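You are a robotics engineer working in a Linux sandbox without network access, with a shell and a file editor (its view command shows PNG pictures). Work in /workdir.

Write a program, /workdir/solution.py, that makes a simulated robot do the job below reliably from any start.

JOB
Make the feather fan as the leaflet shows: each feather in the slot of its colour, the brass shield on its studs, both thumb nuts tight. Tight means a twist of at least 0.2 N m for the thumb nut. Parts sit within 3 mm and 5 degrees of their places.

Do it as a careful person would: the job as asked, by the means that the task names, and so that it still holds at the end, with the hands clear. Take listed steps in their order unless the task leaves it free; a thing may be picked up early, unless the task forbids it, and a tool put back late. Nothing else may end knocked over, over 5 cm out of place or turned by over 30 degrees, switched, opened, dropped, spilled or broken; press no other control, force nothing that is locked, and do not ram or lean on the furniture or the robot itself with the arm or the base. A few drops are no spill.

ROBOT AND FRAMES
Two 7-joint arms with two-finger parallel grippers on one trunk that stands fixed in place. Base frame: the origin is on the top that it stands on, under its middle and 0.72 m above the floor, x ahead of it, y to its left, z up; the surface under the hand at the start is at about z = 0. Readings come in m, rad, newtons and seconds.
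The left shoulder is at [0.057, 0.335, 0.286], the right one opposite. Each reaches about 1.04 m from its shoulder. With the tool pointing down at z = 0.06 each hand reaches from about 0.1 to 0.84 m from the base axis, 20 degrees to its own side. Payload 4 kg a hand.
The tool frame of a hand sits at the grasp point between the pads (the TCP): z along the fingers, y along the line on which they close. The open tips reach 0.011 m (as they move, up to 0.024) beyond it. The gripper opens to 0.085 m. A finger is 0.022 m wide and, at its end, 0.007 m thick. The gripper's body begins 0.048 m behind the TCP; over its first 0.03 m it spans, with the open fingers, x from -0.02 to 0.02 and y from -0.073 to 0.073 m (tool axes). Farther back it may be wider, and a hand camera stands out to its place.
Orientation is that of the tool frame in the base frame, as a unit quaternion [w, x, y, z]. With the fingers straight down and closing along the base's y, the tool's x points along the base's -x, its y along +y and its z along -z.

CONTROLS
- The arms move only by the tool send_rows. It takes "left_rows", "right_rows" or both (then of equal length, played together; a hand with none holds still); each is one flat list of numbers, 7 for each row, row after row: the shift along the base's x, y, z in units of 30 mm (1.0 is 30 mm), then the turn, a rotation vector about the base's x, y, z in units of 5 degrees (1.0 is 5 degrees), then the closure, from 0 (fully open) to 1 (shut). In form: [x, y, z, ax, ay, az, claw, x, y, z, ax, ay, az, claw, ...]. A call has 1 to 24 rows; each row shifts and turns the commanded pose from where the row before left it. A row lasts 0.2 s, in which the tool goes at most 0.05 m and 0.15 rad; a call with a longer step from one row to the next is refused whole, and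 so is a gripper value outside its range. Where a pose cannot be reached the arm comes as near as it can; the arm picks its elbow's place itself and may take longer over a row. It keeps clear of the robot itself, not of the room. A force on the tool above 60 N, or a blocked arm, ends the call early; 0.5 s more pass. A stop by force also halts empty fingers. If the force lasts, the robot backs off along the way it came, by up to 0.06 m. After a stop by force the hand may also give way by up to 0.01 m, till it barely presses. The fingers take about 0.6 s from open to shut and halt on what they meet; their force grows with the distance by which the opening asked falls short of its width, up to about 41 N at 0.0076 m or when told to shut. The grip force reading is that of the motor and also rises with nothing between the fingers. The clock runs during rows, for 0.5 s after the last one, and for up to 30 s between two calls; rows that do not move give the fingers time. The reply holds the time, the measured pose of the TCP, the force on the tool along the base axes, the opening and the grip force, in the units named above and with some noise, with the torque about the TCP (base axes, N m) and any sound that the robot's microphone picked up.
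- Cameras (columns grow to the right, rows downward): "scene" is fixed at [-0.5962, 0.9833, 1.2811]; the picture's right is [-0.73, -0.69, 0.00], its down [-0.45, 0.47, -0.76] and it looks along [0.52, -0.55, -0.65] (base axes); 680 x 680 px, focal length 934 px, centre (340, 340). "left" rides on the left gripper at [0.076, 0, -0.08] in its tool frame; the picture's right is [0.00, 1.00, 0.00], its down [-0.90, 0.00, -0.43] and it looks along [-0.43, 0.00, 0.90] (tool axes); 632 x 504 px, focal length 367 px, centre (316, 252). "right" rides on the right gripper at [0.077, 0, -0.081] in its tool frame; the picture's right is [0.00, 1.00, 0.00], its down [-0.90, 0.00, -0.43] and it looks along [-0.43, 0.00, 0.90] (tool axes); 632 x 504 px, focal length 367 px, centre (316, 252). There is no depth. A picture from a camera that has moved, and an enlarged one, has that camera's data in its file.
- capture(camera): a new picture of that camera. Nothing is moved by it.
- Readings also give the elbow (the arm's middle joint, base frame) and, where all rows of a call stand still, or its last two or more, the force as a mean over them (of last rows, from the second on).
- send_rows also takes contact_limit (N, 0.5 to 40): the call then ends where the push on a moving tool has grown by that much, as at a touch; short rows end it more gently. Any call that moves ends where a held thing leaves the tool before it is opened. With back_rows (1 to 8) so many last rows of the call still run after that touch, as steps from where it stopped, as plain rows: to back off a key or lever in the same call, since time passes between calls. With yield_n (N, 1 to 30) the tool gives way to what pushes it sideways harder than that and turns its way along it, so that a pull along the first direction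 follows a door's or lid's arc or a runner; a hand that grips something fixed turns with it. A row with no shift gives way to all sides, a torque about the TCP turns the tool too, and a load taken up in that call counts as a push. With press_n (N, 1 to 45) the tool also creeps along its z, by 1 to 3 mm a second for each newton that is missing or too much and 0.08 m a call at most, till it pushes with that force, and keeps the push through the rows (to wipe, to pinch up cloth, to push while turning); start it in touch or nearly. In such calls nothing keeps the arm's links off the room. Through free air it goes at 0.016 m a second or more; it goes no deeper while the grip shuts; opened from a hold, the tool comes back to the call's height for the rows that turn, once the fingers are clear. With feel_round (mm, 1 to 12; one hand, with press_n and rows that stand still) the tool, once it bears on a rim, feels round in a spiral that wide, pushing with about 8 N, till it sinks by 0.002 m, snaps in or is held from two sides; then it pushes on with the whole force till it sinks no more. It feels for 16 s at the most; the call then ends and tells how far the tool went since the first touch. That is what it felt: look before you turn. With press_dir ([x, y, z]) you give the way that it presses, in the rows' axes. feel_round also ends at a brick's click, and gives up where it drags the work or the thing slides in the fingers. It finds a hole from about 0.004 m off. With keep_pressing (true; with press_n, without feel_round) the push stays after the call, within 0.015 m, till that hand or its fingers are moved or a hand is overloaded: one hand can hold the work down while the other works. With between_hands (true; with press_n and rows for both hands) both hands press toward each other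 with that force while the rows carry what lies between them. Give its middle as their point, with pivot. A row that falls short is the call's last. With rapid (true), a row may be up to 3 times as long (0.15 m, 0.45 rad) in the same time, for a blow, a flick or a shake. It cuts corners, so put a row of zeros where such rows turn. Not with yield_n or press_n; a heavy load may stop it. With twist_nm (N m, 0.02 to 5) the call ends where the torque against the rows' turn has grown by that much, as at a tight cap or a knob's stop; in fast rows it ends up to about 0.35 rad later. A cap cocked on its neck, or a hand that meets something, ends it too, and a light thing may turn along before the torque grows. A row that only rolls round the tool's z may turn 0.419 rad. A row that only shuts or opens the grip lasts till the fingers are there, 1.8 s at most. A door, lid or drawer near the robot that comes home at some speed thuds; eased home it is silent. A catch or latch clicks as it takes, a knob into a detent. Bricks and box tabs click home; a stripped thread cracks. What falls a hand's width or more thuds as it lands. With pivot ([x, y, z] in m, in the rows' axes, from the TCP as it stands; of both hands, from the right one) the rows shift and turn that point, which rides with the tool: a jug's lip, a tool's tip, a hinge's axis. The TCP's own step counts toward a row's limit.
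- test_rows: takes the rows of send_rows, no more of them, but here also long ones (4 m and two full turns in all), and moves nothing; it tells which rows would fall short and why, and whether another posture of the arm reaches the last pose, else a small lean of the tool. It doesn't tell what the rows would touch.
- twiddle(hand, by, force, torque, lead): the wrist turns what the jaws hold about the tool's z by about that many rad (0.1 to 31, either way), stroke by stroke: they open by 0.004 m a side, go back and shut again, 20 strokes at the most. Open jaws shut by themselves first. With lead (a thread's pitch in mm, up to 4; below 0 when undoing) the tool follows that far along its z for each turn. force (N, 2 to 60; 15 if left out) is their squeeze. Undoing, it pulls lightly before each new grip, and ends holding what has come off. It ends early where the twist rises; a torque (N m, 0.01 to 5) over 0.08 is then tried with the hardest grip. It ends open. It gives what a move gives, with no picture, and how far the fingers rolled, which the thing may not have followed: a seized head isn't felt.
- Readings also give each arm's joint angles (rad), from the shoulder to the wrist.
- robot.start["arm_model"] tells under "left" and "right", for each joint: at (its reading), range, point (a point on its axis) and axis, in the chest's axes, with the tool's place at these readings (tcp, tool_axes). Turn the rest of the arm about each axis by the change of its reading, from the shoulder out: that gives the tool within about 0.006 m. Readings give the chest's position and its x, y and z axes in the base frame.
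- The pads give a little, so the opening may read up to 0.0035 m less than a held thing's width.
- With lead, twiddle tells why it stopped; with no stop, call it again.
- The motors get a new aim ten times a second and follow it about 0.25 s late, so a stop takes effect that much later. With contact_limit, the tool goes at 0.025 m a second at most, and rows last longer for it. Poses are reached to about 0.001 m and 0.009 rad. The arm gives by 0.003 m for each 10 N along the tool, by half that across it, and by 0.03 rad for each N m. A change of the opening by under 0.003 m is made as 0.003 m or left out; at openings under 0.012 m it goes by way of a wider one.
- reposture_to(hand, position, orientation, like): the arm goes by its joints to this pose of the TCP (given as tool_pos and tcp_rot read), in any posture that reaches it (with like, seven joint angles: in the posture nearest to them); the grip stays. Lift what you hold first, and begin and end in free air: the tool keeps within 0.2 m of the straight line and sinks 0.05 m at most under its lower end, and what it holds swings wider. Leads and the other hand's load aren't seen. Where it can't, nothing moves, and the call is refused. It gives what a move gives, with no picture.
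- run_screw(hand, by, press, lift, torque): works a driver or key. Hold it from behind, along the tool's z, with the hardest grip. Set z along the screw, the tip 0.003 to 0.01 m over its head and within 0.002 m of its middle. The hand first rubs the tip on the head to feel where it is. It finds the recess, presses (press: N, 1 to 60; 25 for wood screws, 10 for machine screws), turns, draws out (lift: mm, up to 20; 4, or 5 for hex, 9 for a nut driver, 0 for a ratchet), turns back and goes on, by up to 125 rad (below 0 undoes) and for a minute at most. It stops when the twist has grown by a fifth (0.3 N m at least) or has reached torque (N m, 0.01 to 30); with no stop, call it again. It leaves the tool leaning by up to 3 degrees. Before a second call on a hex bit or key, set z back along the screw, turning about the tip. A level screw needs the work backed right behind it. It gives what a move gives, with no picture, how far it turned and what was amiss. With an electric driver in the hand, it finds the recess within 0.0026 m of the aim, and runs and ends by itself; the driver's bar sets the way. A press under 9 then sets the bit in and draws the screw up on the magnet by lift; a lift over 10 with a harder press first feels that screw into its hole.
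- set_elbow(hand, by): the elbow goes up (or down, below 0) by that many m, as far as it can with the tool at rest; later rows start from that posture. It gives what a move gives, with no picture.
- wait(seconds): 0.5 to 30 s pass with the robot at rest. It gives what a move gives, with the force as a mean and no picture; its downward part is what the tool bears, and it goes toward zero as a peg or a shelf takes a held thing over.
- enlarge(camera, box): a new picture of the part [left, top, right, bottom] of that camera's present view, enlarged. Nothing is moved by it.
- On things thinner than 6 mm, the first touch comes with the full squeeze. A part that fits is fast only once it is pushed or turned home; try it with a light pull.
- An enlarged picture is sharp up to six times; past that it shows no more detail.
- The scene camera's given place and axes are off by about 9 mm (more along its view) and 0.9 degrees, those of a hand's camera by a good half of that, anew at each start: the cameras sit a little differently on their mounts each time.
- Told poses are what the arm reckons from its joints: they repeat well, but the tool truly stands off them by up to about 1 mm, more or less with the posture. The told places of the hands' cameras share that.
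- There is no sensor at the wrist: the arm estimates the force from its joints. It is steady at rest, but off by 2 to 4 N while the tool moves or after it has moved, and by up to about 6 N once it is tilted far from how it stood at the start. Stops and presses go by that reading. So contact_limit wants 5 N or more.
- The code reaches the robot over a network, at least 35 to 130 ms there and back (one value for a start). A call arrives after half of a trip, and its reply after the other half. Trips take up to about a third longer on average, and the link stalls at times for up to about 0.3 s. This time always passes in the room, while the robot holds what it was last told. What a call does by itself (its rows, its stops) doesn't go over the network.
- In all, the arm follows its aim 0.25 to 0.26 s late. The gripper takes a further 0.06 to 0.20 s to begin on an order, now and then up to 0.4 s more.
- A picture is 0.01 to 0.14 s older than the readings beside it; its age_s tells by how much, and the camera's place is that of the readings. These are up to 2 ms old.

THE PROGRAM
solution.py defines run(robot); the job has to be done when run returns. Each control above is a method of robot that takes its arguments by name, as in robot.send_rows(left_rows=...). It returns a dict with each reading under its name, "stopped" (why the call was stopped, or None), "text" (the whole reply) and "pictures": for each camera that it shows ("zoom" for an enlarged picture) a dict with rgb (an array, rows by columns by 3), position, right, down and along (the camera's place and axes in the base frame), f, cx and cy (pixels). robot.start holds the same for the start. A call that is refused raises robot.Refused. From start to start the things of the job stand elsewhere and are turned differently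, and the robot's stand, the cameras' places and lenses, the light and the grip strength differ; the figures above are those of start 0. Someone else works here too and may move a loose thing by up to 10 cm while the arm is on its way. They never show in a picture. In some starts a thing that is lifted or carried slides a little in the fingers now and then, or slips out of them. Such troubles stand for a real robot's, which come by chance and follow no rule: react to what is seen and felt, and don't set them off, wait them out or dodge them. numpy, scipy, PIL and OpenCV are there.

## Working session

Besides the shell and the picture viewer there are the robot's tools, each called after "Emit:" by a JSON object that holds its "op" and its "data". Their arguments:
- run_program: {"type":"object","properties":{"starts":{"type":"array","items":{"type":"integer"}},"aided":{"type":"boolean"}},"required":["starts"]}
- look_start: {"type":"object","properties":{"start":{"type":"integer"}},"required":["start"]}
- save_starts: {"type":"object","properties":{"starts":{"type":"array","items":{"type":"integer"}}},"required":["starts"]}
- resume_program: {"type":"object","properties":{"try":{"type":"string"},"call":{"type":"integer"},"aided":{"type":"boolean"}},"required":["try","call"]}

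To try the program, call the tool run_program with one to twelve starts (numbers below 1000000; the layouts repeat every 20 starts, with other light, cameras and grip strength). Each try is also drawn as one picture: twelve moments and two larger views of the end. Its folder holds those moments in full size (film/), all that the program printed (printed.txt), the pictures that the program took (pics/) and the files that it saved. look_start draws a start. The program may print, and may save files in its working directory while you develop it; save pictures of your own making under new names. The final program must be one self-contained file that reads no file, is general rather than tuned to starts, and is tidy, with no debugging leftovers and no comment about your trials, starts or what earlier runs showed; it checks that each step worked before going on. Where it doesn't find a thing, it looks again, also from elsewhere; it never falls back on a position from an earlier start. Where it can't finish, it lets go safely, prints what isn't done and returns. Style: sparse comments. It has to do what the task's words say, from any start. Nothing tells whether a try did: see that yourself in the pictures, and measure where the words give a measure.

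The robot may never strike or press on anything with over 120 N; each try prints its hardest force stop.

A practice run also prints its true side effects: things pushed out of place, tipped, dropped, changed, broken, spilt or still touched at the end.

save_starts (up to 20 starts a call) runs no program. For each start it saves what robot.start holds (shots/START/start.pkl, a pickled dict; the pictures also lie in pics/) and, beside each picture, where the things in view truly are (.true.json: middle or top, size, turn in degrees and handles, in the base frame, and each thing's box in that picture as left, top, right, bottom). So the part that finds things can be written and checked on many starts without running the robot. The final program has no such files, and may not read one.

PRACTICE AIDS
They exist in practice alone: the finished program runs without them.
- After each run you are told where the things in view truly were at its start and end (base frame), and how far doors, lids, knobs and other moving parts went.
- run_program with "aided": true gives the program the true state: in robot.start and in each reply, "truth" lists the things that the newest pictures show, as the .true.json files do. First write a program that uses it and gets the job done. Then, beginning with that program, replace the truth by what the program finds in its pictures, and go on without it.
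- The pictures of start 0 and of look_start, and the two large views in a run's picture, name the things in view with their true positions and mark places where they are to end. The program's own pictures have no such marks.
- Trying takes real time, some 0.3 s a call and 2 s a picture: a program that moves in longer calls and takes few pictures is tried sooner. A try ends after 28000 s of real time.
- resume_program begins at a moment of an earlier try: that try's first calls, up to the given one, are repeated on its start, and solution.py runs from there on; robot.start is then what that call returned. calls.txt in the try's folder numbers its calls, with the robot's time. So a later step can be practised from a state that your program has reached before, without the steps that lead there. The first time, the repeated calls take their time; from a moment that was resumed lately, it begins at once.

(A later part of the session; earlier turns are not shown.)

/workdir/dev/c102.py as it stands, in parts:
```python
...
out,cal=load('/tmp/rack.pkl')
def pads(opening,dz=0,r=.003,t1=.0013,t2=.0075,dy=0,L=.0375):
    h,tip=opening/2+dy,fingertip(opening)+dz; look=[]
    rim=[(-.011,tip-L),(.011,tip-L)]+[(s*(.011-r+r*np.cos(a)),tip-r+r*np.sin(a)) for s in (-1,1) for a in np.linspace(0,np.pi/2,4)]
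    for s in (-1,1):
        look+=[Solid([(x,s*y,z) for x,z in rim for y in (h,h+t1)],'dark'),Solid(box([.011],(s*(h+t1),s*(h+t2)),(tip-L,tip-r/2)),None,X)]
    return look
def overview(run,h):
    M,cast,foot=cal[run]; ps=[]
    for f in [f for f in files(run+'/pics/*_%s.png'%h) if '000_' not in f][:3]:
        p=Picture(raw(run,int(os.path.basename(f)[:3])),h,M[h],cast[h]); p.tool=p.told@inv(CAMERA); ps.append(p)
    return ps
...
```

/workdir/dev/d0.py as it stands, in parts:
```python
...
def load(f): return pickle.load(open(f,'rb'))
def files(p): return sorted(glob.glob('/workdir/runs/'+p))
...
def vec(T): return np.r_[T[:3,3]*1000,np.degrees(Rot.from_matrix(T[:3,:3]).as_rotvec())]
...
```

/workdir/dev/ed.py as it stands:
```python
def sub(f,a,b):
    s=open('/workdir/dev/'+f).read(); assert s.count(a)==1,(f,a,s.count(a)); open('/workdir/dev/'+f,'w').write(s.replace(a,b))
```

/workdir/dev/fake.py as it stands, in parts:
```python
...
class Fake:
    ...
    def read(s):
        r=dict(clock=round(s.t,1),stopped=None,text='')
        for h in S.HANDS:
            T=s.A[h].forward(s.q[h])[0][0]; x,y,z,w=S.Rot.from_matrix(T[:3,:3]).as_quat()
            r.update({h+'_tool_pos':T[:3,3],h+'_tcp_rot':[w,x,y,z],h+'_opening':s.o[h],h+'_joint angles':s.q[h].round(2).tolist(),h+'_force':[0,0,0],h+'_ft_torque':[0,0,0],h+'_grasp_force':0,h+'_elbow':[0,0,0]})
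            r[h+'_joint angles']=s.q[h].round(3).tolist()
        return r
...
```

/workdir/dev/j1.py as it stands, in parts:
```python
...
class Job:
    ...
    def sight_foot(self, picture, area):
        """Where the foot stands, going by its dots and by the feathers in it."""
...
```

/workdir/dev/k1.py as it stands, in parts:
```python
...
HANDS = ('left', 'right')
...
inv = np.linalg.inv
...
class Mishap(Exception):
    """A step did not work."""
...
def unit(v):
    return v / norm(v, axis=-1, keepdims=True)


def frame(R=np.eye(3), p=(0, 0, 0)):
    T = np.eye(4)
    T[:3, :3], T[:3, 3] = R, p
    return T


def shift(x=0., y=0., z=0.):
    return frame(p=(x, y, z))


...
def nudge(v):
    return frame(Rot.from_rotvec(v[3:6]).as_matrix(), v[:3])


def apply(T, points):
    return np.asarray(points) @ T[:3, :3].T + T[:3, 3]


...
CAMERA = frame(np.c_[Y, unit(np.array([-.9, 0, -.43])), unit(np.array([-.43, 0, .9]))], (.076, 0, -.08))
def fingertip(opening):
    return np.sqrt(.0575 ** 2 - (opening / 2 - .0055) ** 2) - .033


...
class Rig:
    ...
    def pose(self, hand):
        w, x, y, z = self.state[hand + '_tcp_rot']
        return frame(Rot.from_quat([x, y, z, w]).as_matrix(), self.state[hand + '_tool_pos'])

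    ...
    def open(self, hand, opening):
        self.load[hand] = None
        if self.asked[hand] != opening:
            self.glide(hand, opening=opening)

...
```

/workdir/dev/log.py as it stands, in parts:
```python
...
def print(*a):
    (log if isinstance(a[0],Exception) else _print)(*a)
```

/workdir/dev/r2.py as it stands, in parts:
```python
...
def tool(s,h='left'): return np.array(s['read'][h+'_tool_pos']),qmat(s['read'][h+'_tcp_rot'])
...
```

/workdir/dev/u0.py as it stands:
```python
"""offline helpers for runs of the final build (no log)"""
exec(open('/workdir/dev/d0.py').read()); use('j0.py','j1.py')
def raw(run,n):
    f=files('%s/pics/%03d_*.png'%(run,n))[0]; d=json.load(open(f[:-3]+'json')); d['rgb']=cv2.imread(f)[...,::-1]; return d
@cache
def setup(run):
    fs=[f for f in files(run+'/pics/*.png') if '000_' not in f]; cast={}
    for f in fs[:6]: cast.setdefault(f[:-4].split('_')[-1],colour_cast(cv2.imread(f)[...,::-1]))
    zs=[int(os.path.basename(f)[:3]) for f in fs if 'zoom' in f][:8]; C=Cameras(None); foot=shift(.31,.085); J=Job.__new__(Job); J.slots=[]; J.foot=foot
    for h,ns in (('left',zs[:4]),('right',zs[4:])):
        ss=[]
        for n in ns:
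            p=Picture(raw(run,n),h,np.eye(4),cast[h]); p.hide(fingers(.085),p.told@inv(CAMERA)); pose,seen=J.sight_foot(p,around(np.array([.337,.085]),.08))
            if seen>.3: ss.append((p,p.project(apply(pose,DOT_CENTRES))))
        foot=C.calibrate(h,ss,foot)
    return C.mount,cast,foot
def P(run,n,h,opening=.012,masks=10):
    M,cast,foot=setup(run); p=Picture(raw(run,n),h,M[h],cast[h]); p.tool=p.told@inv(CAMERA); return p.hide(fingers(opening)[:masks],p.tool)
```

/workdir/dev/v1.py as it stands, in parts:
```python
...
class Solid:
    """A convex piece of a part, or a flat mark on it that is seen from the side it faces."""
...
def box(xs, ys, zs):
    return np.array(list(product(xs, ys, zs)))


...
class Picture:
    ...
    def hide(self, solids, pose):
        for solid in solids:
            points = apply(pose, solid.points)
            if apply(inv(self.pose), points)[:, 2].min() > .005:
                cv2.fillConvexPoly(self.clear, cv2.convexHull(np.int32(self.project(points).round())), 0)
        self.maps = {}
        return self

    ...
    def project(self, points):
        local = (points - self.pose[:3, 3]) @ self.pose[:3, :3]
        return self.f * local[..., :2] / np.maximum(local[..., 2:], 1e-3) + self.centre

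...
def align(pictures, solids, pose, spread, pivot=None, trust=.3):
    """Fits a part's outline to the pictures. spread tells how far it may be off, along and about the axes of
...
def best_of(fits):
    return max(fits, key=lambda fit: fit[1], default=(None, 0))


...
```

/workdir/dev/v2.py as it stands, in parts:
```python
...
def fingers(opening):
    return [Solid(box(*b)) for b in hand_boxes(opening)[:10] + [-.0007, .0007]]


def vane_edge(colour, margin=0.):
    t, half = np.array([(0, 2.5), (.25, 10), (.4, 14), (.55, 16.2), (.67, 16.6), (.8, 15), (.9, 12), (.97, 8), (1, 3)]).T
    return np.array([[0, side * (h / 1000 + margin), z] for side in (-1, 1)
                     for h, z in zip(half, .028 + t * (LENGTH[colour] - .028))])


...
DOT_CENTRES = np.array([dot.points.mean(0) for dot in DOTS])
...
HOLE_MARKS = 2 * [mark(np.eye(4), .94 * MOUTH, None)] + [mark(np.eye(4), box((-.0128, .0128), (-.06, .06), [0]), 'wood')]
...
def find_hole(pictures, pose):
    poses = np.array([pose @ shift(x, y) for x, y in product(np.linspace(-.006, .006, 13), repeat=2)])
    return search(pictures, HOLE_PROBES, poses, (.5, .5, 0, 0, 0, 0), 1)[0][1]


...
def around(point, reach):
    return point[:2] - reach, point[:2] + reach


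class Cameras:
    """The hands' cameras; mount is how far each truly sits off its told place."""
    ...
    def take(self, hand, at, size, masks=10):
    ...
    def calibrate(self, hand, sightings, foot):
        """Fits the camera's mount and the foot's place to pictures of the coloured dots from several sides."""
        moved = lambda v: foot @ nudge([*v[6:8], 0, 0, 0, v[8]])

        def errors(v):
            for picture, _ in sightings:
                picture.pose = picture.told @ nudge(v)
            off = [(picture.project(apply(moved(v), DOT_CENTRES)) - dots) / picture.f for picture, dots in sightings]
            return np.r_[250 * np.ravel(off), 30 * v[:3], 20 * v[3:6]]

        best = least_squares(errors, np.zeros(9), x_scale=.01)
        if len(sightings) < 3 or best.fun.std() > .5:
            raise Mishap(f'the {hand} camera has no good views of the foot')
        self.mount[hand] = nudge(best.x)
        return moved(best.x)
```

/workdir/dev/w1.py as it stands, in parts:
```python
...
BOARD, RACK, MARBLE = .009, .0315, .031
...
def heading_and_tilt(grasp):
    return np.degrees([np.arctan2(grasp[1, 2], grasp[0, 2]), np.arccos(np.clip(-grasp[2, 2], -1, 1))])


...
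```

View /workdir/pics/m.png

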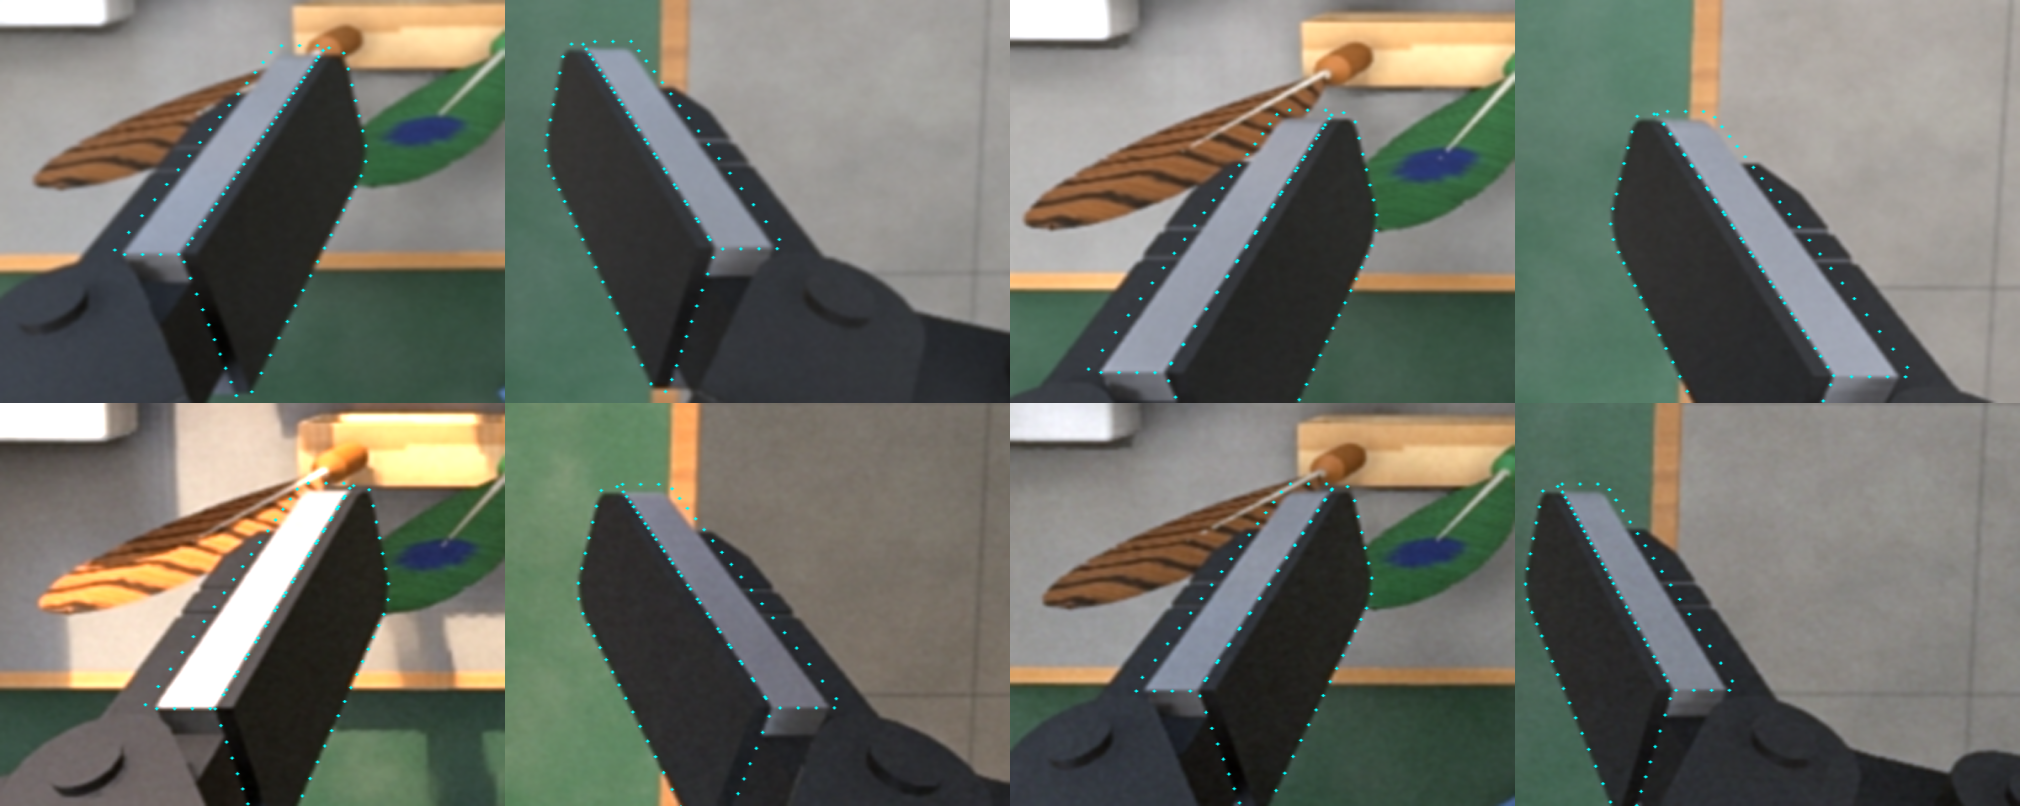

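```bash
cd /workdir/dev; cat > c103.py <<'EOF'
exec(open('c102.py').read().split("if __name__")[0])
ps=[overview(r,h)[1] for r in ('040_start227','040_start230','032_start215','029_start203') for h in HANDS]
par=dict(r=.004,t1=.0013,t2=.0065,L=.0365,dy=0)
Ts=[align([p],pads(.085,**par),p.tool,(3,3,3,.7,.7,.7))[0] for p in ps]
def score(par): return np.mean([align([p],pads(.085,**par),T,(.4,.3,.4,.2,.2,.2))[1] for p,T in zip(ps,Ts)])
for k,vals in (('L',(.035,.0355,.036,.0365,.037,.0375)),('r',(.002,.003,.004,.005)),('t2',(.006,.0063,.0066,.007)),('t1',(.0009,.0011,.0013,.0015)),('dy',(-.0004,-.0002,0,.0002,.0004))):
    s=[score(dict(par,**{k:v})) for v in vals]; par[k]=vals[int(np.argmax(s))]; print(k,vals,np.round(s,3),flush=True)
    Ts=[align([p],pads(.085,**par),T,(1,1,1,.4,.4,.4))[0] for p,T in zip(ps,Ts)]
print(par)
EOF
python c103.py
```

```text
L (0.035, 0.0355, 0.036, 0.0365, 0.037, 0.0375) [0.584 0.579 0.623 0.636 0.635 0.622]
r (0.002, 0.003, 0.004, 0.005) [0.612 0.622 0.636 0.64 ]
t2 (0.006, 0.0063, 0.0066, 0.007) [0.542 0.616 0.639 0.555]
t1 (0.0009, 0.0011, 0.0013, 0.0015) [0.524 0.606 0.639 0.62 ]
dy (-0.0004, -0.0002, 0, 0.0002, 0.0004) [0.62  0.636 0.639 0.636 0.625]
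{'r': 0.005, 't1': 0.0013, 't2': 0.0066, 'L': 0.0365, 'dy': 0}
```

```bash
cd /workdir/dev; cat > c104.py <<'EOF'
"""pad fits from the told camera (no mount) and the dot sightings, for all final-build runs -> /tmp/pads.pkl"""
exec(open('c102.py').read().split("if __name__")[0])
par=dict(r=.0045,t1=.0013,t2=.0065,L=.0367); S=pads(.085,**par); res={}
for run in sorted(cal)[int(sys.argv[1])::2]:
    M,cast,foot=cal[run]
    fs=[f for f in files(run+'/pics/*.png') if '000_' not in f]; zs=[int(os.path.basename(f)[:3]) for f in fs if 'zoom' in f][:8]
    J=Job.__new__(Job); J.slots=[]; J.foot=foot
    for h,ns in (('left',zs[:4]),('right',zs[4:])):
        ss=[]
        for n in ns:
            p=Picture(raw(run,n),h,np.eye(4),cast[h]); p.hide(fingers(.085),p.told@inv(CAMERA)); pose,seen=J.sight_foot(p,around(np.array([.337,.085]),.08))
            if seen>.3: ss.append(dict(n=n,told=p.told,f=p.f,centre=p.centre,px=p.project(apply(pose,DOT_CENTRES))))
        fits=[]
        for p in overview(run,h):
            p.pose=p.told; T,seen=align([p],S,p.tool,(4,4,4,1,1,1)); T,seen=align([p],S,T,(1,1,1,.6,.6,.6)); fits.append((inv(p.told)@T,seen))
        res[run,h]=dict(dots=ss,pads=fits,f=p.f,centre=p.centre)
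        tip=np.array([0,0,.01]); e=[ (apply(M[h]@T,tip)-apply(inv(CAMERA),tip))*1000 for T,_ in fits]
        print(run,h,'pads-model in camera axes',np.round(e[0],1),'spread %.2f'%np.ptp(e,axis=0).max(),np.round([s for _,s in fits],2),flush=True)
pickle.dump(res,open('/tmp/pads%s.pkl'%sys.argv[1],'wb'))
EOF
(python c104.py 0 > /tmp/c104_0.txt 2>&1 &); python c104.py 1 > /tmp/c104_1.txt 2>&1; sleep 8; cat /tmp/c104_?.txt | sort
```

```text
029_start200 left pads-model in camera axes [ 0.3 -0.1 -0. ] spread 0.06 [0.66 0.66 0.63]
029_start200 right pads-model in camera axes [-0.3  0.2  0.1] spread 0.14 [0.61 0.6  0.53]
029_start201 left pads-model in camera axes [ 0.3  1.6 -0. ] spread 0.06 [0.64 0.71 0.72]
029_start201 right pads-model in camera axes [0.8 0.3 1. ] spread 0.17 [0.61 0.54 0.56]
029_start202 left pads-model in camera axes [ 1.2  0.1 -1.3] spread 0.07 [0.61 0.62 0.6 ]
029_start202 right pads-model in camera axes [-1.  -0.6 -0.3] spread 0.04 [0.63 0.61 0.58]
029_start203 left pads-model in camera axes [-0.4  0.3  0.6] spread 0.11 [0.57 0.64 0.63]
029_start203 right pads-model in camera axes [ 0.2  0.8 -0.1] spread 0.06 [0.57 0.58 0.58]
029_start204 left pads-model in camera axes [-0.8  4.8 -9.4] spread 0.58 [0.43 0.44 0.44]
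029_start204 right pads-model in camera axes [ 0.9 -1.1 -0.2] spread 0.17 [0.57 0.55 0.57]
029_start205 left pads-model in camera axes [ 0.6  0.4 -0.7] spread 0.05 [0.66 0.68 0.71]
029_start205 right pads-model in camera axes [ 0.3 -5.  12.4] spread 4.14 [0.35 0.4  0.37]
029_start206 left pads-model in camera axes [0.1 0.1 0.6] spread 0.08 [0.65 0.68 0.68]
029_start206 right pads-model in camera axes [-0.3  1.5  0. ] spread 0.08 [0.68 0.64 0.68]
029_start207 left pads-model in camera axes [-0.4  0.3 -0.5] spread 0.04 [0.66 0.67 0.68]
029_start207 right pads-model in camera axes [-1.2  1.3 -1.7] spread 0.06 [0.7  0.66 0.66]
029_start208 left pads-model in camera axes [ 1.5  0.9 -0.4] spread 0.07 [0.62 0.63 0.62]
029_start208 right pads-model in camera axes [-0.3 -0.1  0.1] spread 0.05 [0.7  0.62 0.63]
029_start209 left pads-model in camera axes [-1.1  5.6 -8.1] spread 3.68 [0.4  0.44 0.46]
029_start209 right pads-model in camera axes [ 0.7 -0.4  0.6] spread 0.08 [0.65 0.63 0.6 ]
029_start210 left pads-model in camera axes [-0.4  0.  -0. ] spread 0.06 [0.6  0.62 0.58]
029_start210 right pads-model in camera axes [ 0.6  0.3 -0.5] spread 0.05 [0.67 0.64 0.67]
029_start211 left pads-model in camera axes [ 0.6 -4.1  9.4] spread 1.59 [0.34 0.35 0.39]
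029_start211 right pads-model in camera axes [ 2.5 -0.3  0.4] spread 0.24 [0.56 0.57 0.56]
032_start212 left pads-model in camera axes [0.3 0.2 0.8] spread 0.14 [0.6  0.63 0.64]
032_start212 right pads-model in camera axes [-0.8  1.4  0.1] spread 0.08 [0.6  0.65 0.6 ]
032_start213 left pads-model in camera axes [0.4 0.5 0.4] spread 0.05 [0.63 0.65 0.66]
032_start213 right pads-model in camera axes [-0.2  1.2  0.2] spread 0.05 [0.64 0.65 0.67]
032_start214 left pads-model in camera axes [-0.4  0.5 -0.3] spread 0.05 [0.67 0.72 0.72]
032_start214 right pads-model in camera axes [0.5 2.  0.5] spread 0.06 [0.65 0.63 0.59]
032_start215 left pads-model in camera axes [0.6 0.3 0.8] spread 0.04 [0.66 0.73 0.71]
032_start215 right pads-model in camera axes [-0.4 -0.4  1.3] spread 0.04 [0.63 0.61 0.61]
032_start216 left pads-model in camera axes [ 0.8 -0.1 -0.2] spread 0.17 [0.64 0.63 0.63]
032_start216 right pads-model in camera axes [0.5 1.2 0.6] spread 0.05 [0.67 0.67 0.66]
032_start217 left pads-model in camera axes [ 0.2  1.  -1.4] spread 7.76 [0.65 0.7  0.47]
032_start217 right pads-model in camera axes [0.2 0.2 0.3] spread 0.04 [0.66 0.66 0.63]
032_start218 left pads-model in camera axes [ 0.6  0.1 -1.3] spread 0.05 [0.64 0.65 0.62]
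032_start218 right pads-model in camera axes [ 0.7  0.7 -0.4] spread 0.11 [0.66 0.62 0.58]
032_start219 left pads-model in camera axes [1.1 0.9 0.2] spread 0.09 [0.63 0.64 0.67]
032_start219 right pads-model in camera axes [0.5 0.5 0.1] spread 0.07 [0.7  0.7  0.71]
032_start220 left pads-model in camera axes [-2.2  0.5  0.9] spread 0.05 [0.59 0.64 0.64]
032_start220 right pads-model in camera axes [-0.1  1.9 -0.7] spread 0.05 [0.65 0.64 0.64]
032_start221 left pads-model in camera axes [0.6 0.  0.8] spread 0.20 [0.63 0.69 0.69]
032_start221 right pads-model in camera axes [0.6 0.7 0.8] spread 0.04 [0.67 0.62 0.65]
032_start222 left pads-model in camera axes [ 0.4  1.1 -0.7] spread 0.05 [0.66 0.69 0.69]
032_start222 right pads-model in camera axes [-0.9  0.4  1.1] spread 0.08 [0.62 0.64 0.59]
032_start223 left pads-model in camera axes [0.2 0.2 0.3] spread 0.03 [0.66 0.72 0.7 ]
032_start223 right pads-model in camera axes [-0.2  0.7 -0.1] spread 0.10 [0.63 0.61 0.66]
040_start224 left pads-model in camera axes [ 0.4  1.4 -0.5] spread 0.04 [0.66 0.71 0.69]
040_start224 right pads-model in camera axes [-0.1  0.7 -0.3] spread 0.06 [0.66 0.66 0.62]
040_start225 left pads-model in camera axes [0.9 0.2 0.4] spread 0.05 [0.64 0.67 0.64]
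040_start225 right pads-model in camera axes [ 0.5 -0.  -0.2] spread 0.05 [0.64 0.67 0.65]
040_start226 left pads-model in camera axes [ 1.7  0.3 -0.2] spread 0.10 [0.57 0.63 0.64]
040_start226 right pads-model in camera axes [-0.3  0.2 -0.4] spread 0.03 [0.66 0.66 0.65]
040_start227 left pads-model in camera axes [-0.4 -0.2  0.6] spread 0.07 [0.66 0.66 0.71]
040_start227 right pads-model in camera axes [0.5 0.9 0. ] spread 0.05 [0.69 0.64 0.63]
040_start228 left pads-model in camera axes [ 0.   0.7 -0.9] spread 0.12 [0.6  0.58 0.56]
040_start228 right pads-model in camera axes [1.2 0.5 0.4] spread 8.25 [0.66 0.63 0.37]
040_start229 left pads-model in camera axes [ 0.3 -4.3 11.4] spread 4.07 [0.33 0.32 0.41]
040_start229 right pads-model in camera axes [ 0.5  0.8 -0. ] spread 0.05 [0.61 0.6  0.58]
040_start230 left pads-model in camera axes [-1.3  1.6  0.2] spread 0.04 [0.65 0.68 0.6 ]
040_start230 right pads-model in camera axes [-1.   0.3  0.7] spread 4.42 [0.64 0.62 0.44]
040_start231 left pads-model in camera axes [-1.2  4.2 -0.3] spread 0.05 [0.66 0.7  0.72]
040_start231 right pads-model in camera axes [0.1 0.7 1.5] spread 0.26 [0.56 0.55 0.52]
040_start232 left pads-model in camera axes [ 1.   1.3 -0.9] spread 0.05 [0.7  0.71 0.72]
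040_start232 right pads-model in camera axes [0.1 1.5 0.2] spread 0.06 [0.71 0.67 0.66]
040_start233 left pads-model in camera axes [ 1.3 -0.4 -0.2] spread 0.06 [0.68 0.71 0.74]
040_start233 right pads-model in camera axes [ 0.4  0.7 -0.6] spread 0.08 [0.66 0.63 0.64]
040_start234 left pads-model in camera axes [ 1.1  1.6 -0.7] spread 0.07 [0.68 0.71 0.69]
040_start234 right pads-model in camera axes [-0.6  1.  -0.2] spread 0.06 [0.67 0.63 0.63]
040_start235 left pads-model in camera axes [ 0.7 -0.4 -0.4] spread 0.05 [0.68 0.7  0.71]
040_start235 right pads-model in camera axes [ 1.   0.9 -0.3] spread 0.04 [0.68 0.64 0.68]
```

Emit:
{"op": "save_starts", "data": {"starts": [216,217,218,219,220,221,222,223,224,225,226,227,228,229,230,231,232,233,234,235]}}

```text
shots/216: start.pkl, pics/000_scene.true.json, pics/000_right.true.json, pics/000_left.true.json
shots/217: start.pkl, pics/000_scene.true.json, pics/000_right.true.json, pics/000_left.true.json
shots/218: start.pkl, pics/000_scene.true.json, pics/000_right.true.json, pics/000_left.true.json
shots/219: start.pkl, pics/000_scene.true.json, pics/000_right.true.json, pics/000_left.true.json
shots/220: start.pkl, pics/000_scene.true.json, pics/000_right.true.json, pics/000_left.true.json
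shots/221: start.pkl, pics/000_scene.true.json, pics/000_right.true.json, pics/000_left.true.json
shots/222: start.pkl, pics/000_scene.true.json, pics/000_right.true.json, pics/000_left.true.json
shots/223: start.pkl, pics/000_scene.true.json, pics/000_right.true.json, pics/000_left.true.json
shots/224: start.pkl, pics/000_scene.true.json, pics/000_right.true.json, pics/000_left.true.json
shots/225: start.pkl, pics/000_scene.true.json, pics/000_right.true.json, pics/000_left.true.json
shots/226: start.pkl, pics/000_scene.true.json, pics/000_right.true.json, pics/000_left.true.json
shots/227: start.pkl, pics/000_scene.true.json, pics/000_right.true.json, pics/000_left.true.json
shots/228: start.pkl, pics/000_scene.true.json, pics/000_right.true.json, pics/000_left.true.json
shots/229: start.pkl, pics/000_scene.true.json, pics/000_right.true.json, pics/000_left.true.json
shots/230: start.pkl, pics/000_scene.true.json, pics/000_right.true.json, pics/000_left.true.json
shots/231: start.pkl, pics/000_scene.true.json, pics/000_right.true.json, pics/000_left.true.json
shots/232: start.pkl, pics/000_scene.true.json, pics/000_right.true.json, pics/000_left.true.json
shots/233: start.pkl, pics/000_scene.true.json, pics/000_right.true.json, pics/000_left.true.json
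shots/234: start.pkl, pics/000_scene.true.json, pics/000_right.true.json, pics/000_left.true.json
shots/235: start.pkl, pics/000_scene.true.json, pics/000_right.true.json, pics/000_left.true.json
```

Emit:
{"op": "save_starts", "data": {"starts": [200,201,202,203,204,205,206,207,208,209,210,211,212,213,214,215]}}

```text
shots/200: start.pkl, pics/000_scene.true.json, pics/000_right.true.json, pics/000_left.true.json
shots/201: start.pkl, pics/000_scene.true.json, pics/000_right.true.json, pics/000_left.true.json
shots/202: start.pkl, pics/000_scene.true.json, pics/000_right.true.json, pics/000_left.true.json
shots/203: start.pkl, pics/000_scene.true.json, pics/000_right.true.json, pics/000_left.true.json
shots/204: start.pkl, pics/000_scene.true.json, pics/000_right.true.json, pics/000_left.true.json
shots/205: start.pkl, pics/000_scene.true.json, pics/000_right.true.json, pics/000_left.true.json
shots/206: start.pkl, pics/000_scene.true.json, pics/000_right.true.json, pics/000_left.true.json
shots/207: start.pkl, pics/000_scene.true.json, pics/000_right.true.json, pics/000_left.true.json
shots/208: start.pkl, pics/000_scene.true.json, pics/000_right.true.json, pics/000_left.true.json
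shots/209: start.pkl, pics/000_scene.true.json, pics/000_right.true.json, pics/000_left.true.json
shots/210: start.pkl, pics/000_scene.true.json, pics/000_right.true.json, pics/000_left.true.json
shots/211: start.pkl, pics/000_scene.true.json, pics/000_right.true.json, pics/000_left.true.json
shots/212: start.pkl, pics/000_scene.true.json, pics/000_right.true.json, pics/000_left.true.json
shots/213: start.pkl, pics/000_scene.true.json, pics/000_right.true.json, pics/000_left.true.json
shots/214: start.pkl, pics/000_scene.true.json, pics/000_right.true.json, pics/000_left.true.json
shots/215: start.pkl, pics/000_scene.true.json, pics/000_right.true.json, pics/000_left.true.json
```

```bash
cd /workdir/dev; cat > c105.py <<'EOF'
exec(open('u0.py').read())
for s in range(200,236):
    st=load('/workdir/shots/%d/start.pkl'%s); o=[]
    for h in HANDS:
        w,x,y,z=st[h+'_tcp_rot']; tool=frame(Rot.from_quat([x,y,z,w]).as_matrix(),st[h+'_tool_pos']); d=st['pictures'][h]
        told=frame(Rot.from_matrix(np.c_[d['right'],d['down'],d['along']]).as_matrix(),d['position'])
        o+=[vec(inv(tool@CAMERA)@told).round(1),d['f'],st[h+'_opening']]
    print(s,*o)
EOF
python c105.py
```

```text
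200 [-0.2 -0.1 -2.3  0.1 -0.  -0. ] 367.1 0.0853 [-0.7 -0.1 -2.4  0.1  0.   0. ] 367.1 0.0853
201 [ 0.4  0.  -2.1  0.1 -0.   0. ] 367.1 0.0853 [ 0.5 -0.  -2.4  0.2  0.   0. ] 367.1 0.0853
202 [ 0.2  0.  -2.   0.   0.   0.1] 367.1 0.0853 [ 0.6  0.  -2.3  0.1 -0.1  0.1] 367.1 0.0853
203 [-0.3 -0.1 -1.8  0.1  0.   0.1] 367.1 0.0852 [-0.2 -0.5 -2.6  0.1  0.1  0.1] 367.1 0.0852
204 [-0.2  0.1 -1.1  0.1  0.1  0. ] 367.1 0.0851 [-0.1  0.7 -2.   0.1  0.   0. ] 367.1 0.0851
205 [-0.3  0.1 -2.1 -0.   0.1  0. ] 367.1 0.0853 [-0.3  0.  -1.9 -0.   0.1  0.1] 367.1 0.0853
206 [-0.4  0.1 -2.2  0.1 -0.  -0. ] 367.1 0.0851 [-0.8  0.7 -2.3  0.   0.  -0.1] 367.1 0.0851
207 [-0.5 -0.2 -2.2  0.1  0.1 -0. ] 367.1 0.0852 [-0.7 -0.6 -2.2  0.1  0.  -0.1] 367.1 0.0852
208 [-0.2  0.5 -2.1  0.   0.2  0. ] 367.1 0.0852 [ 0.2  0.5 -2.1  0.   0.   0.1] 367.1 0.0852
209 [-0.1 -0.3 -2.4  0.1  0.1  0. ] 367.1 0.0853 [-0.3 -0.4 -2.5 -0.   0.   0.1] 367.1 0.0853
210 [-0.3 -0.1 -2.1  0.1  0.   0. ] 367.1 0.0852 [-0.7 -0.4 -2.5  0.1  0.   0. ] 367.1 0.0852
211 [ 0.3  0.  -1.8  0.1 -0.   0. ] 367.1 0.0851 [ 0.   0.7 -2.2  0.1 -0.   0.1] 367.1 0.0851
212 [-0.4 -0.6 -2.3  0.1  0.  -0.1] 367.1 0.0852 [-0.7 -0.5 -2.8  0.  -0.  -0. ] 367.1 0.0852
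213 [-0.3  0.1 -2.2  0.1 -0.1 -0.1] 367.1 0.0852 [-0.7  0.1 -2.5  0.1 -0.1 -0.1] 367.1 0.0852
214 [-0.1  0.  -1.7  0.1 -0.   0.1] 367.1 0.0852 [-0.6  0.4 -2.2  0.   0.   0.2] 367.1 0.0852
215 [ 0.3  0.3 -2.5  0.1  0.  -0.2] 367.1 0.0851 [ 0.7  0.2 -2.2  0.   0.1 -0.1] 367.1 0.0851
216 [ 0.2 -0.1 -2.   0.1  0.   0. ] 367.1 0.0853 [ 0.8  0.3 -1.9  0.1 -0.  -0. ] 367.1 0.0853
217 [ 0.1  0.2 -1.9  0.1 -0.1  0. ] 367.1 0.0853 [ 0.4  0.2 -2.   0.1 -0.1 -0. ] 367.1 0.0853
218 [ 0.1 -0.2 -1.9  0.2 -0.1 -0. ] 367.1 0.0851 [ 0.2  0.6 -2.1  0.2 -0.   0. ] 367.1 0.0851
219 [-0.5  0.1 -1.9  0.1  0.   0. ] 367.1 0.0851 [-0.6  0.4 -2.2  0.1 -0.1  0. ] 367.1 0.0851
220 [ 0.1 -0.3 -2.4  0.1 -0.1  0.1] 367.1 0.0851 [ 0.4 -0.6 -2.3  0.  -0.1  0.2] 367.1 0.0851
221 [ 0.  -0.4 -2.3  0.1  0.   0. ] 367.1 0.0851 [-0.2 -0.4 -2.6  0.1  0.  -0. ] 367.1 0.0851
222 [-0.2  0.3 -2.   0.1 -0.1  0.1] 367.1 0.0852 [-0.2  0.5 -2.1  0.  -0.   0. ] 367.1 0.0852
223 [ 0.1 -0.4 -2.4  0.1  0.  -0.1] 367.1 0.0853 [ 0.3 -0.8 -2.6  0.1  0.  -0. ] 367.1 0.0853
224 [-0.3  0.4 -2.3  0.2 -0.   0. ] 367.1 0.0852 [-0.6  0.3 -2.2  0.1 -0.1  0.1] 367.1 0.0852
225 [-0.3 -0.4 -2.2  0.1 -0.1 -0. ] 367.1 0.0853 [-0.6 -0.2 -2.5  0.1 -0.1 -0. ] 367.1 0.0853
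226 [-0.2 -0.  -1.8  0.1  0.1 -0. ] 367.1 0.0853 [ 0.   0.3 -2.   0.1  0.1  0. ] 367.1 0.0853
227 [-0.3 -0.  -2.3  0.   0.   0. ] 367.1 0.0851 [-0.8  0.  -2.3  0.   0.1  0.1] 367.1 0.0851
228 [ 0.2 -0.1 -2.4  0.1 -0.  -0.1] 367.1 0.0852 [ 0.4 -0.1 -2.7  0.1 -0.1 -0.1] 367.1 0.0852
229 [-0.2  0.4 -2.2 -0.  -0.1 -0.1] 367.1 0.0851 [ 0.3  0.4 -2.2 -0.  -0.1 -0.1] 367.1 0.0851
230 [ 0.1  0.5 -2.2  0.1 -0.   0. ] 367.1 0.0852 [ 0.4  0.3 -1.8  0.  -0.  -0. ] 367.1 0.0852
231 [-0.3  0.2 -1.9  0.  -0.  -0. ] 367.1 0.0853 [-0.4  0.5 -2.1  0.   0.   0. ] 367.1 0.0853
232 [ 0.3 -0.3 -2.5 -0.1  0.1 -0.1] 367.1 0.0853 [ 0.3 -0.4 -2.5 -0.   0.2 -0.1] 367.1 0.0853
233 [-0.3  0.1 -1.8  0.1  0.1  0.1] 367.1 0.0851 [-0.2  0.6 -1.9  0.   0.1  0. ] 367.1 0.0851
234 [-0.1 -0.1 -2.3  0.1 -0.1  0. ] 367.1 0.0851 [-0.8 -0.2 -2.5  0.  -0.   0. ] 367.1 0.0851
235 [-0.5 -0.  -2.   0.   0.  -0. ] 367.1 0.0852 [-0.5  0.2 -2.2  0.1 -0.   0. ] 367.1 0.0852
```

```bash
cd /workdir/dev; cat > c106.py <<'EOF'
"""observed hole pixels per rack delivery -> /tmp/holes.pkl"""
exec(open('u0.py').read())
out,cal=load('/tmp/rack.pkl'); res=[]
for g in out:
    M,cast,foot=cal[g['run']]; n=g['ns'][0]; hd,tl=heading_and_tilt(g['tools'][0])
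    h=('right' if 30<hd<145 else 'left') if g['hole'][1]>0 else ('left' if -140<hd<-10 else 'right')
    if g['run'].endswith('222') : continue
    p=Picture(raw(g['run'],n),h,M[h],cast[h]); tool=p.told@inv(CAMERA); hole=shift(*g['hole'],RACK)
    p.hide(fingers(.012),tool)
    start=max((align([p],HOLE_MARKS,find_hole([p],hole@shift(*d)),(.6,.6,.5,0,0,0)) for d in (0*Z,.005*unit((hole[:3,3]-p.pose[:3,3])*[1,1,0]))),key=lambda f:f[1])
    res.append(dict(run=g['run'],n=n,hand=h,told=p.told,local=apply(inv(p.pose),start[0][:3,3]),hole=hole[:3,3],tries=len(g['ns']),seen=start[1]))
pickle.dump(res,open('/tmp/holes.pkl','wb')); print(len(res))
EOF
cat > c107.py <<'EOF'
"""calibration variants against the true rack holes"""
exec(open('u0.py').read())
R={**load('/tmp/pads0.pkl'),**load('/tmp/pads1.pkl')}; H=load('/tmp/holes.pkl')
def tool_in_told(run,h):
    st=load('/workdir/shots/%s/start.pkl'%run[-3:]); w,x,y,z=st[h+'_tcp_rot']; tool=frame(Rot.from_quat([x,y,z,w]).as_matrix(),st[h+'_tool_pos']); d=st['pictures'][h]
    return inv(frame(Rot.from_matrix(np.c_[d['right'],d['down'],d['along']]).as_matrix(),d['position']))@tool
C=box((-.011,.011),(-.0425,.0425),(.011,-.02))
def solve(run,h,wp,wr,off,wt=30):
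    r=R[run,h]; T,seen=max(r['pads'],key=lambda f:f[1]); K=tool_in_told(run,h)
    if seen<.5 and wp: return None
    obs=apply(T,C); obs=obs[:,:2]/obs[:,2:]
    def errors(v):
        foot=shift(.31,.085)@nudge([*v[6:8],0,0,0,v[8]]); e=[]
        for s in r['dots']:
            l=apply(inv(s['told']@nudge(v))@foot,DOT_CENTRES); e.append(l[:,:2]/l[:,2:]-(s['px']-s['centre'])/s['f'])
        l=apply(inv(nudge(v))@K,C+off)
        return np.r_[250*np.ravel(e),wp*np.ravel(l[:,:2]/l[:,2:]-obs),wt*v[:3],wr*v[3:6]]
    b=least_squares(errors,np.zeros(9),x_scale=.01); return nudge(b.x),b
def judge(name,**k):
    Ms={key:solve(*key,**k) for key in R}; E=[]
    for d in H:
        m=Ms[d['run'],d['hand']]
        if m is None or d['seen']<.28 or solve(d['run'],d['hand'],0,20,0)is None or max(s for _,s in R[d['run'],d['hand']]['pads'])<.5: continue
        l=apply(inv(d['told']@m[0]),d['hole']); e=(d['local'][:2]/d['local'][2]-l[:2]/l[2])*l[2]*1000; E.append((*e,d['tries']>1,int(d['run'][-3:])*2+(d['hand']=='left')))
    E=np.array(E); G=np.array([np.median(E[E[:,3]==g,:2],0) for g in np.unique(E[:,3])])
    V=np.array([vec(m[0]) for m in Ms.values() if m])
    print(name,len(G),'mean',G.mean(0),'sd',G.std(0),'max',np.abs(G-G.mean(0)).max(0),'| mount mean',V.mean(0).round(2),'sd',V.std(0).round(2),'rms',np.max([m[1].fun.std() for m in Ms.values() if m]).round(2))
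    return E
if __name__=='__main__':
    judge('dots',wp=0,wr=20,off=0)
    judge('dots+prior',wp=0,wr=300,off=0)
    for wp in (100,250,600): judge('pads %d'%wp,wp=wp,wr=20,off=[0,0,-.002])
EOF
python c106.py; python c107.py
```

```text
149
dots 52 mean [0.326 0.211] sd [1.043 0.807] max [3.712 3.117] | mount mean [ 0.29 -0.07 -0.28  0.07 -0.05  0.14] sd [3.23 2.97 5.76 0.34 0.36 0.35] rms 0.34
dots+prior 52 mean [0.091 0.078] sd [0.793 0.851] max [1.959 2.28 ] | mount mean [ 0.06 -0.39 -0.25  0.   -0.    0.  ] sd [3.05 3.24 5.83 0.02 0.02 0.01] rms 0.35
pads 100 52 mean [0.161 0.52 ] sd [0.765 0.498] max [1.862 1.234] | mount mean [ 0.09  0.21 -0.34  0.17 -0.    0.01] sd [2.99 2.97 5.23 0.32 0.26 0.28] rms 0.35
pads 250 52 mean [0.153 0.553] sd [0.771 0.496] max [1.88  1.225] | mount mean [ 0.08  0.25 -0.28  0.18  0.    0.  ] sd [2.98 2.97 5.29 0.32 0.26 0.28] rms 0.35
pads 600 52 mean [0.154 0.572] sd [0.777 0.502] max [1.903 1.257] | mount mean [ 0.07  0.24 -0.26  0.17  0.    0.  ] sd [2.97 2.97 5.31 0.32 0.25 0.28] rms 0.37
```

```bash
cd /workdir/dev; cat > c108.py <<'EOF'
exec(open('c107.py').read().split("if __name__")[0])
for dz in (-.003,-.0015,-.001,-.0005): judge('dz %.4f'%dz,wp=200,wr=20,off=[0,0,dz])
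for wr in (50,100,150): judge('wr %d'%wr,wp=200,wr=wr,off=[0,0,-.001])
for wr in (50,100,150): judge('dots only wr %d'%wr,wp=0,wr=wr,off=[0,0,-.001])
EOF
python c108.py
```

```text
dz -0.0030 52 mean [0.154 0.821] sd [0.771 0.5  ] max [1.903 1.21 ] | mount mean [ 0.08  0.93 -1.23  0.32  0.    0.01] sd [2.98 2.96 5.28 0.32 0.26 0.28] rms 0.35
dz -0.0015 52 mean [0.153 0.411] sd [0.769 0.494] max [1.863 1.231] | mount mean [ 0.08 -0.09  0.18  0.11  0.    0.  ] sd [2.99 2.98 5.29 0.32 0.26 0.28] rms 0.36
dz -0.0010 52 mean [0.153 0.272] sd [0.769 0.493] max [1.85  1.237] | mount mean [ 0.08 -0.44  0.65  0.04  0.    0.  ] sd [2.99 2.98 5.29 0.32 0.26 0.28] rms 0.37
dz -0.0005 52 mean [0.152 0.132] sd [0.768 0.491] max [1.837 1.244] | mount mean [ 0.08 -0.78  1.12 -0.03  0.    0.  ] sd [3.   2.99 5.29 0.32 0.26 0.28] rms 0.38
wr 50 52 mean [0.152 0.272] sd [0.767 0.492] max [1.849 1.239] | mount mean [ 0.08 -0.44  0.65  0.04  0.    0.  ] sd [2.99 2.98 5.29 0.32 0.26 0.27] rms 0.37
wr 100 52 mean [0.151 0.271] sd [0.761 0.492] max [1.844 1.244] | mount mean [ 0.08 -0.44  0.65  0.04  0.    0.  ] sd [2.99 2.98 5.29 0.31 0.25 0.24] rms 0.39
wr 150 52 mean [0.149 0.271] sd [0.756 0.492] max [1.839 1.252] | mount mean [ 0.08 -0.44  0.65  0.04  0.    0.  ] sd [2.99 2.97 5.29 0.3  0.24 0.2 ] rms 0.4
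dots only wr 50 52 mean [0.183 0.171] sd [0.827 0.752] max [2.651 2.58 ] | mount mean [ 0.12 -0.17 -0.28  0.05 -0.01  0.04] sd [3.02 2.97 5.78 0.25 0.22 0.09] rms 0.34
dots only wr 100 52 mean [0.124 0.121] sd [0.771 0.765] max [1.954 2.129] | mount mean [ 0.07 -0.29 -0.26  0.03 -0.    0.01] sd [2.99 3.07 5.81 0.13 0.11 0.03] rms 0.35
dots only wr 150 52 mean [0.105 0.098] sd [0.776 0.804] max [1.876 2.209] | mount mean [ 0.06 -0.34 -0.26  0.01 -0.    0.01] sd [3.02 3.15 5.82 0.07 0.06 0.02] rms 0.35
```

```bash
cd /workdir/dev; cp k1.py w1.py v1.py v2.py j0.py j1.py /tmp/; mkdir -p old/src040; cp k1.py w1.py v1.py v2.py j0.py j1.py old/src040/
python - <<'EOF'
from ed import sub
sub('v2.py','''def vane_edge(colour, margin=0.):''','''def pad_faces(opening):
    h, tip = opening / 2, fingertip(opening) - .001
    rim = np.array([(11, -36.7), (11, -4.5), (10.4, -2.2), (8.8, -.6), (6.5, 0)]) / 1000 + (0, tip)
    rubber = np.array([(side * x, y, z) for x, z in rim for side in (-1, 1) for y in (h, h + .0013)])
    edge = box([.011], (h + .0013, h + .0065), rim[[0, 2], 1])
    return [solid for side in (-1, 1) for solid in (Solid(rubber * [1, side, 1], 'dark'), Solid(edge * [1, side, 1], None, X))]


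def vane_edge(colour, margin=0.):''')
sub('v2.py','''        """Fits the camera's mount and the foot's place to pictures of the coloured dots from several sides."""
        moved = lambda v: foot @ nudge([*v[6:8], 0, 0, 0, v[8]])

        def errors(v):
            for picture, _ in sightings:
                picture.pose = picture.told @ nudge(v)
            off = [(picture.project(apply(moved(v), DOT_CENTRES)) - dots) / picture.f for picture, dots in sightings]
            return np.r_[250 * np.ravel(off), 30 * v[:3], 20 * v[3:6]]

        best = least_squares(errors, np.zeros(9), x_scale=.01)
        if len(sightings) < 3 or best.fun.std() > .5:
            raise Mishap(f'the {hand} camera has no good views of the foot')
        self.mount[hand] = nudge(best.x)
        return moved(best.x)''','''        """Fits the camera's mount and the foot's place to pictures of the coloured dots from several sides.
        From afar a turned camera looks much like a shifted one; the hand's own pads, close by, tell the two apart."""
        moved = lambda v: foot @ nudge([*v[6:8], 0, 0, 0, v[8]])

        def errors(v, *pads):
            off = []
            for picture, pixels, points in [(*sighting, apply(moved(v), DOT_CENTRES)) for sighting in sightings] + list(pads):
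                picture.pose = picture.told @ nudge(v)
                off.extend((picture.project(points) - pixels) / picture.f)
            return np.r_[250 * np.ravel(off), 30 * v[:3], 100 * v[3:6]]

        best = least_squares(errors, np.zeros(9), x_scale=.01)
        if len(sightings) < 3 or best.fun.std() > .55:
            raise Mishap(f'the {hand} camera has no good views of the foot')
        self.mount[hand] = nudge(best.x)
        if pads := self.sight_pads(hand):
            best = least_squares(errors, best.x, x_scale=.01, args=[pads])
            self.mount[hand] = nudge(best.x)
        return moved(best.x)

    def sight_pads(self, hand):
        """A picture of the pads, where their corners appear in it, and where these are."""
        tool, look = self.rig.pose(hand), pad_faces(self.rig.opening(hand))
        picture, corners = self.take(hand, tool[:3, 3], 1, masks=0), np.vstack([edge.points for edge in look[1::2]])
        pose, _ = best_of(align([picture], look, tool @ shift(x), (2, 2, 2, .5, .5, .5)) for x in (-.002, 0, .002))
        pose, seen = align([picture], look, pose, (1, 1, 1, .6, .6, .6))
        return seen > .48 and (picture, picture.project(apply(pose, corners)), apply(tool, corners))''')
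EOF
cat > c109.py <<'EOF'
"""the real calibrate on stored pictures"""
exec(open('c107.py').read().split("if __name__")[0])
_,cal=load('/tmp/rack.pkl'); res={}
class FakeRig:
    def pose(s,h): return s.tool
    def opening(s,h): return .0852
for run,h in sorted(R)[int(sys.argv[1])::2]:
    cast=cal[run][1]; ms=[]; info=[]
    for f in [f for f in files(run+'/pics/*_%s.png'%h) if '000_' not in f][:3]+files(run+'/pics/000_%s.png'%h):
        d=json.load(open(f[:-3]+'json')); d['rgb']=cv2.imread(f)[...,::-1]
        if '000_' in f: d=load('/workdir/shots/%s/start.pkl'%run[-3:])['pictures'][h]
        rig=FakeRig(); Cm=Cameras(rig); rig.tool=Picture(d,h,np.eye(4),cast[h]).told@tool_in_told(run,h)
        Cm.take=lambda hand,at,size,masks: Picture(d,h,Cm.mount[h],cast[h])
        ss=[]
        for s in R[run,h]['dots']:
            p=Picture.__new__(Picture); p.told,p.f,p.centre=s['told'],s['f'],s['centre']; ss.append((p,s['px']))
        seen=[]; _a=align
        def align(*a,**k):
            r=_a(*a,**k); seen.append(r[1]); return r
        Cm.calibrate(h,ss,shift(.31,.085)); align=_a; ms.append(Cm.mount[h]); info.append(seen[-1])
    res[run,h]=ms; tip=[apply(m,[0,.02,.11])*1000 for m in ms]
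    print(run,h,vec(ms[0]).round(1),'spread %.2f'%np.ptp(tip,axis=0).max(),np.round(info,2),flush=True)
pickle.dump(res,open('/tmp/mounts%s.pkl'%sys.argv[1],'wb'))
EOF
(python c109.py 0 > /tmp/c109_0.txt 2>&1 &); python c109.py 1 > /tmp/c109_1.txt 2>&1; sleep 10; cat /tmp/c109_?.txt | wc -l;  cat /tmp/c109_?.txt | sed 's/.*spread/spread/' | sort | tail -12; cat /tmp/c109_?.txt | sed 's/.*\[//; s/\]//' | tr ' ' '\n' | grep . | sort | head -12 | tr '\n' ' '
```

```text
72
spread 0.09 [0.66 0.62 0.58 0.52]
spread 0.09 [0.66 0.69 0.72 0.64]
spread 0.09 [0.66 0.72 0.7  0.66]
spread 0.09 [0.67 0.7  0.72 0.65]
spread 0.09 [0.7  0.65 0.66 0.65]
spread 0.10 [0.63 0.69 0.69 0.65]
spread 0.10 [0.65 0.66 0.63 0.66]
spread 0.10 [0.65 0.69 0.67 0.63]
spread 0.10 [0.66 0.68 0.68 0.67]
spread 0.11 [0.65 0.72 0.71 0.66]
spread 0.11 [0.66 0.67 0.63 0.57]
spread 0.14 [0.66 0.66 0.71 0.62]
0.49 0.52 0.52 0.52 0.52 0.53 0.53 0.53 0.54 0.54 0.54 0.54 
```

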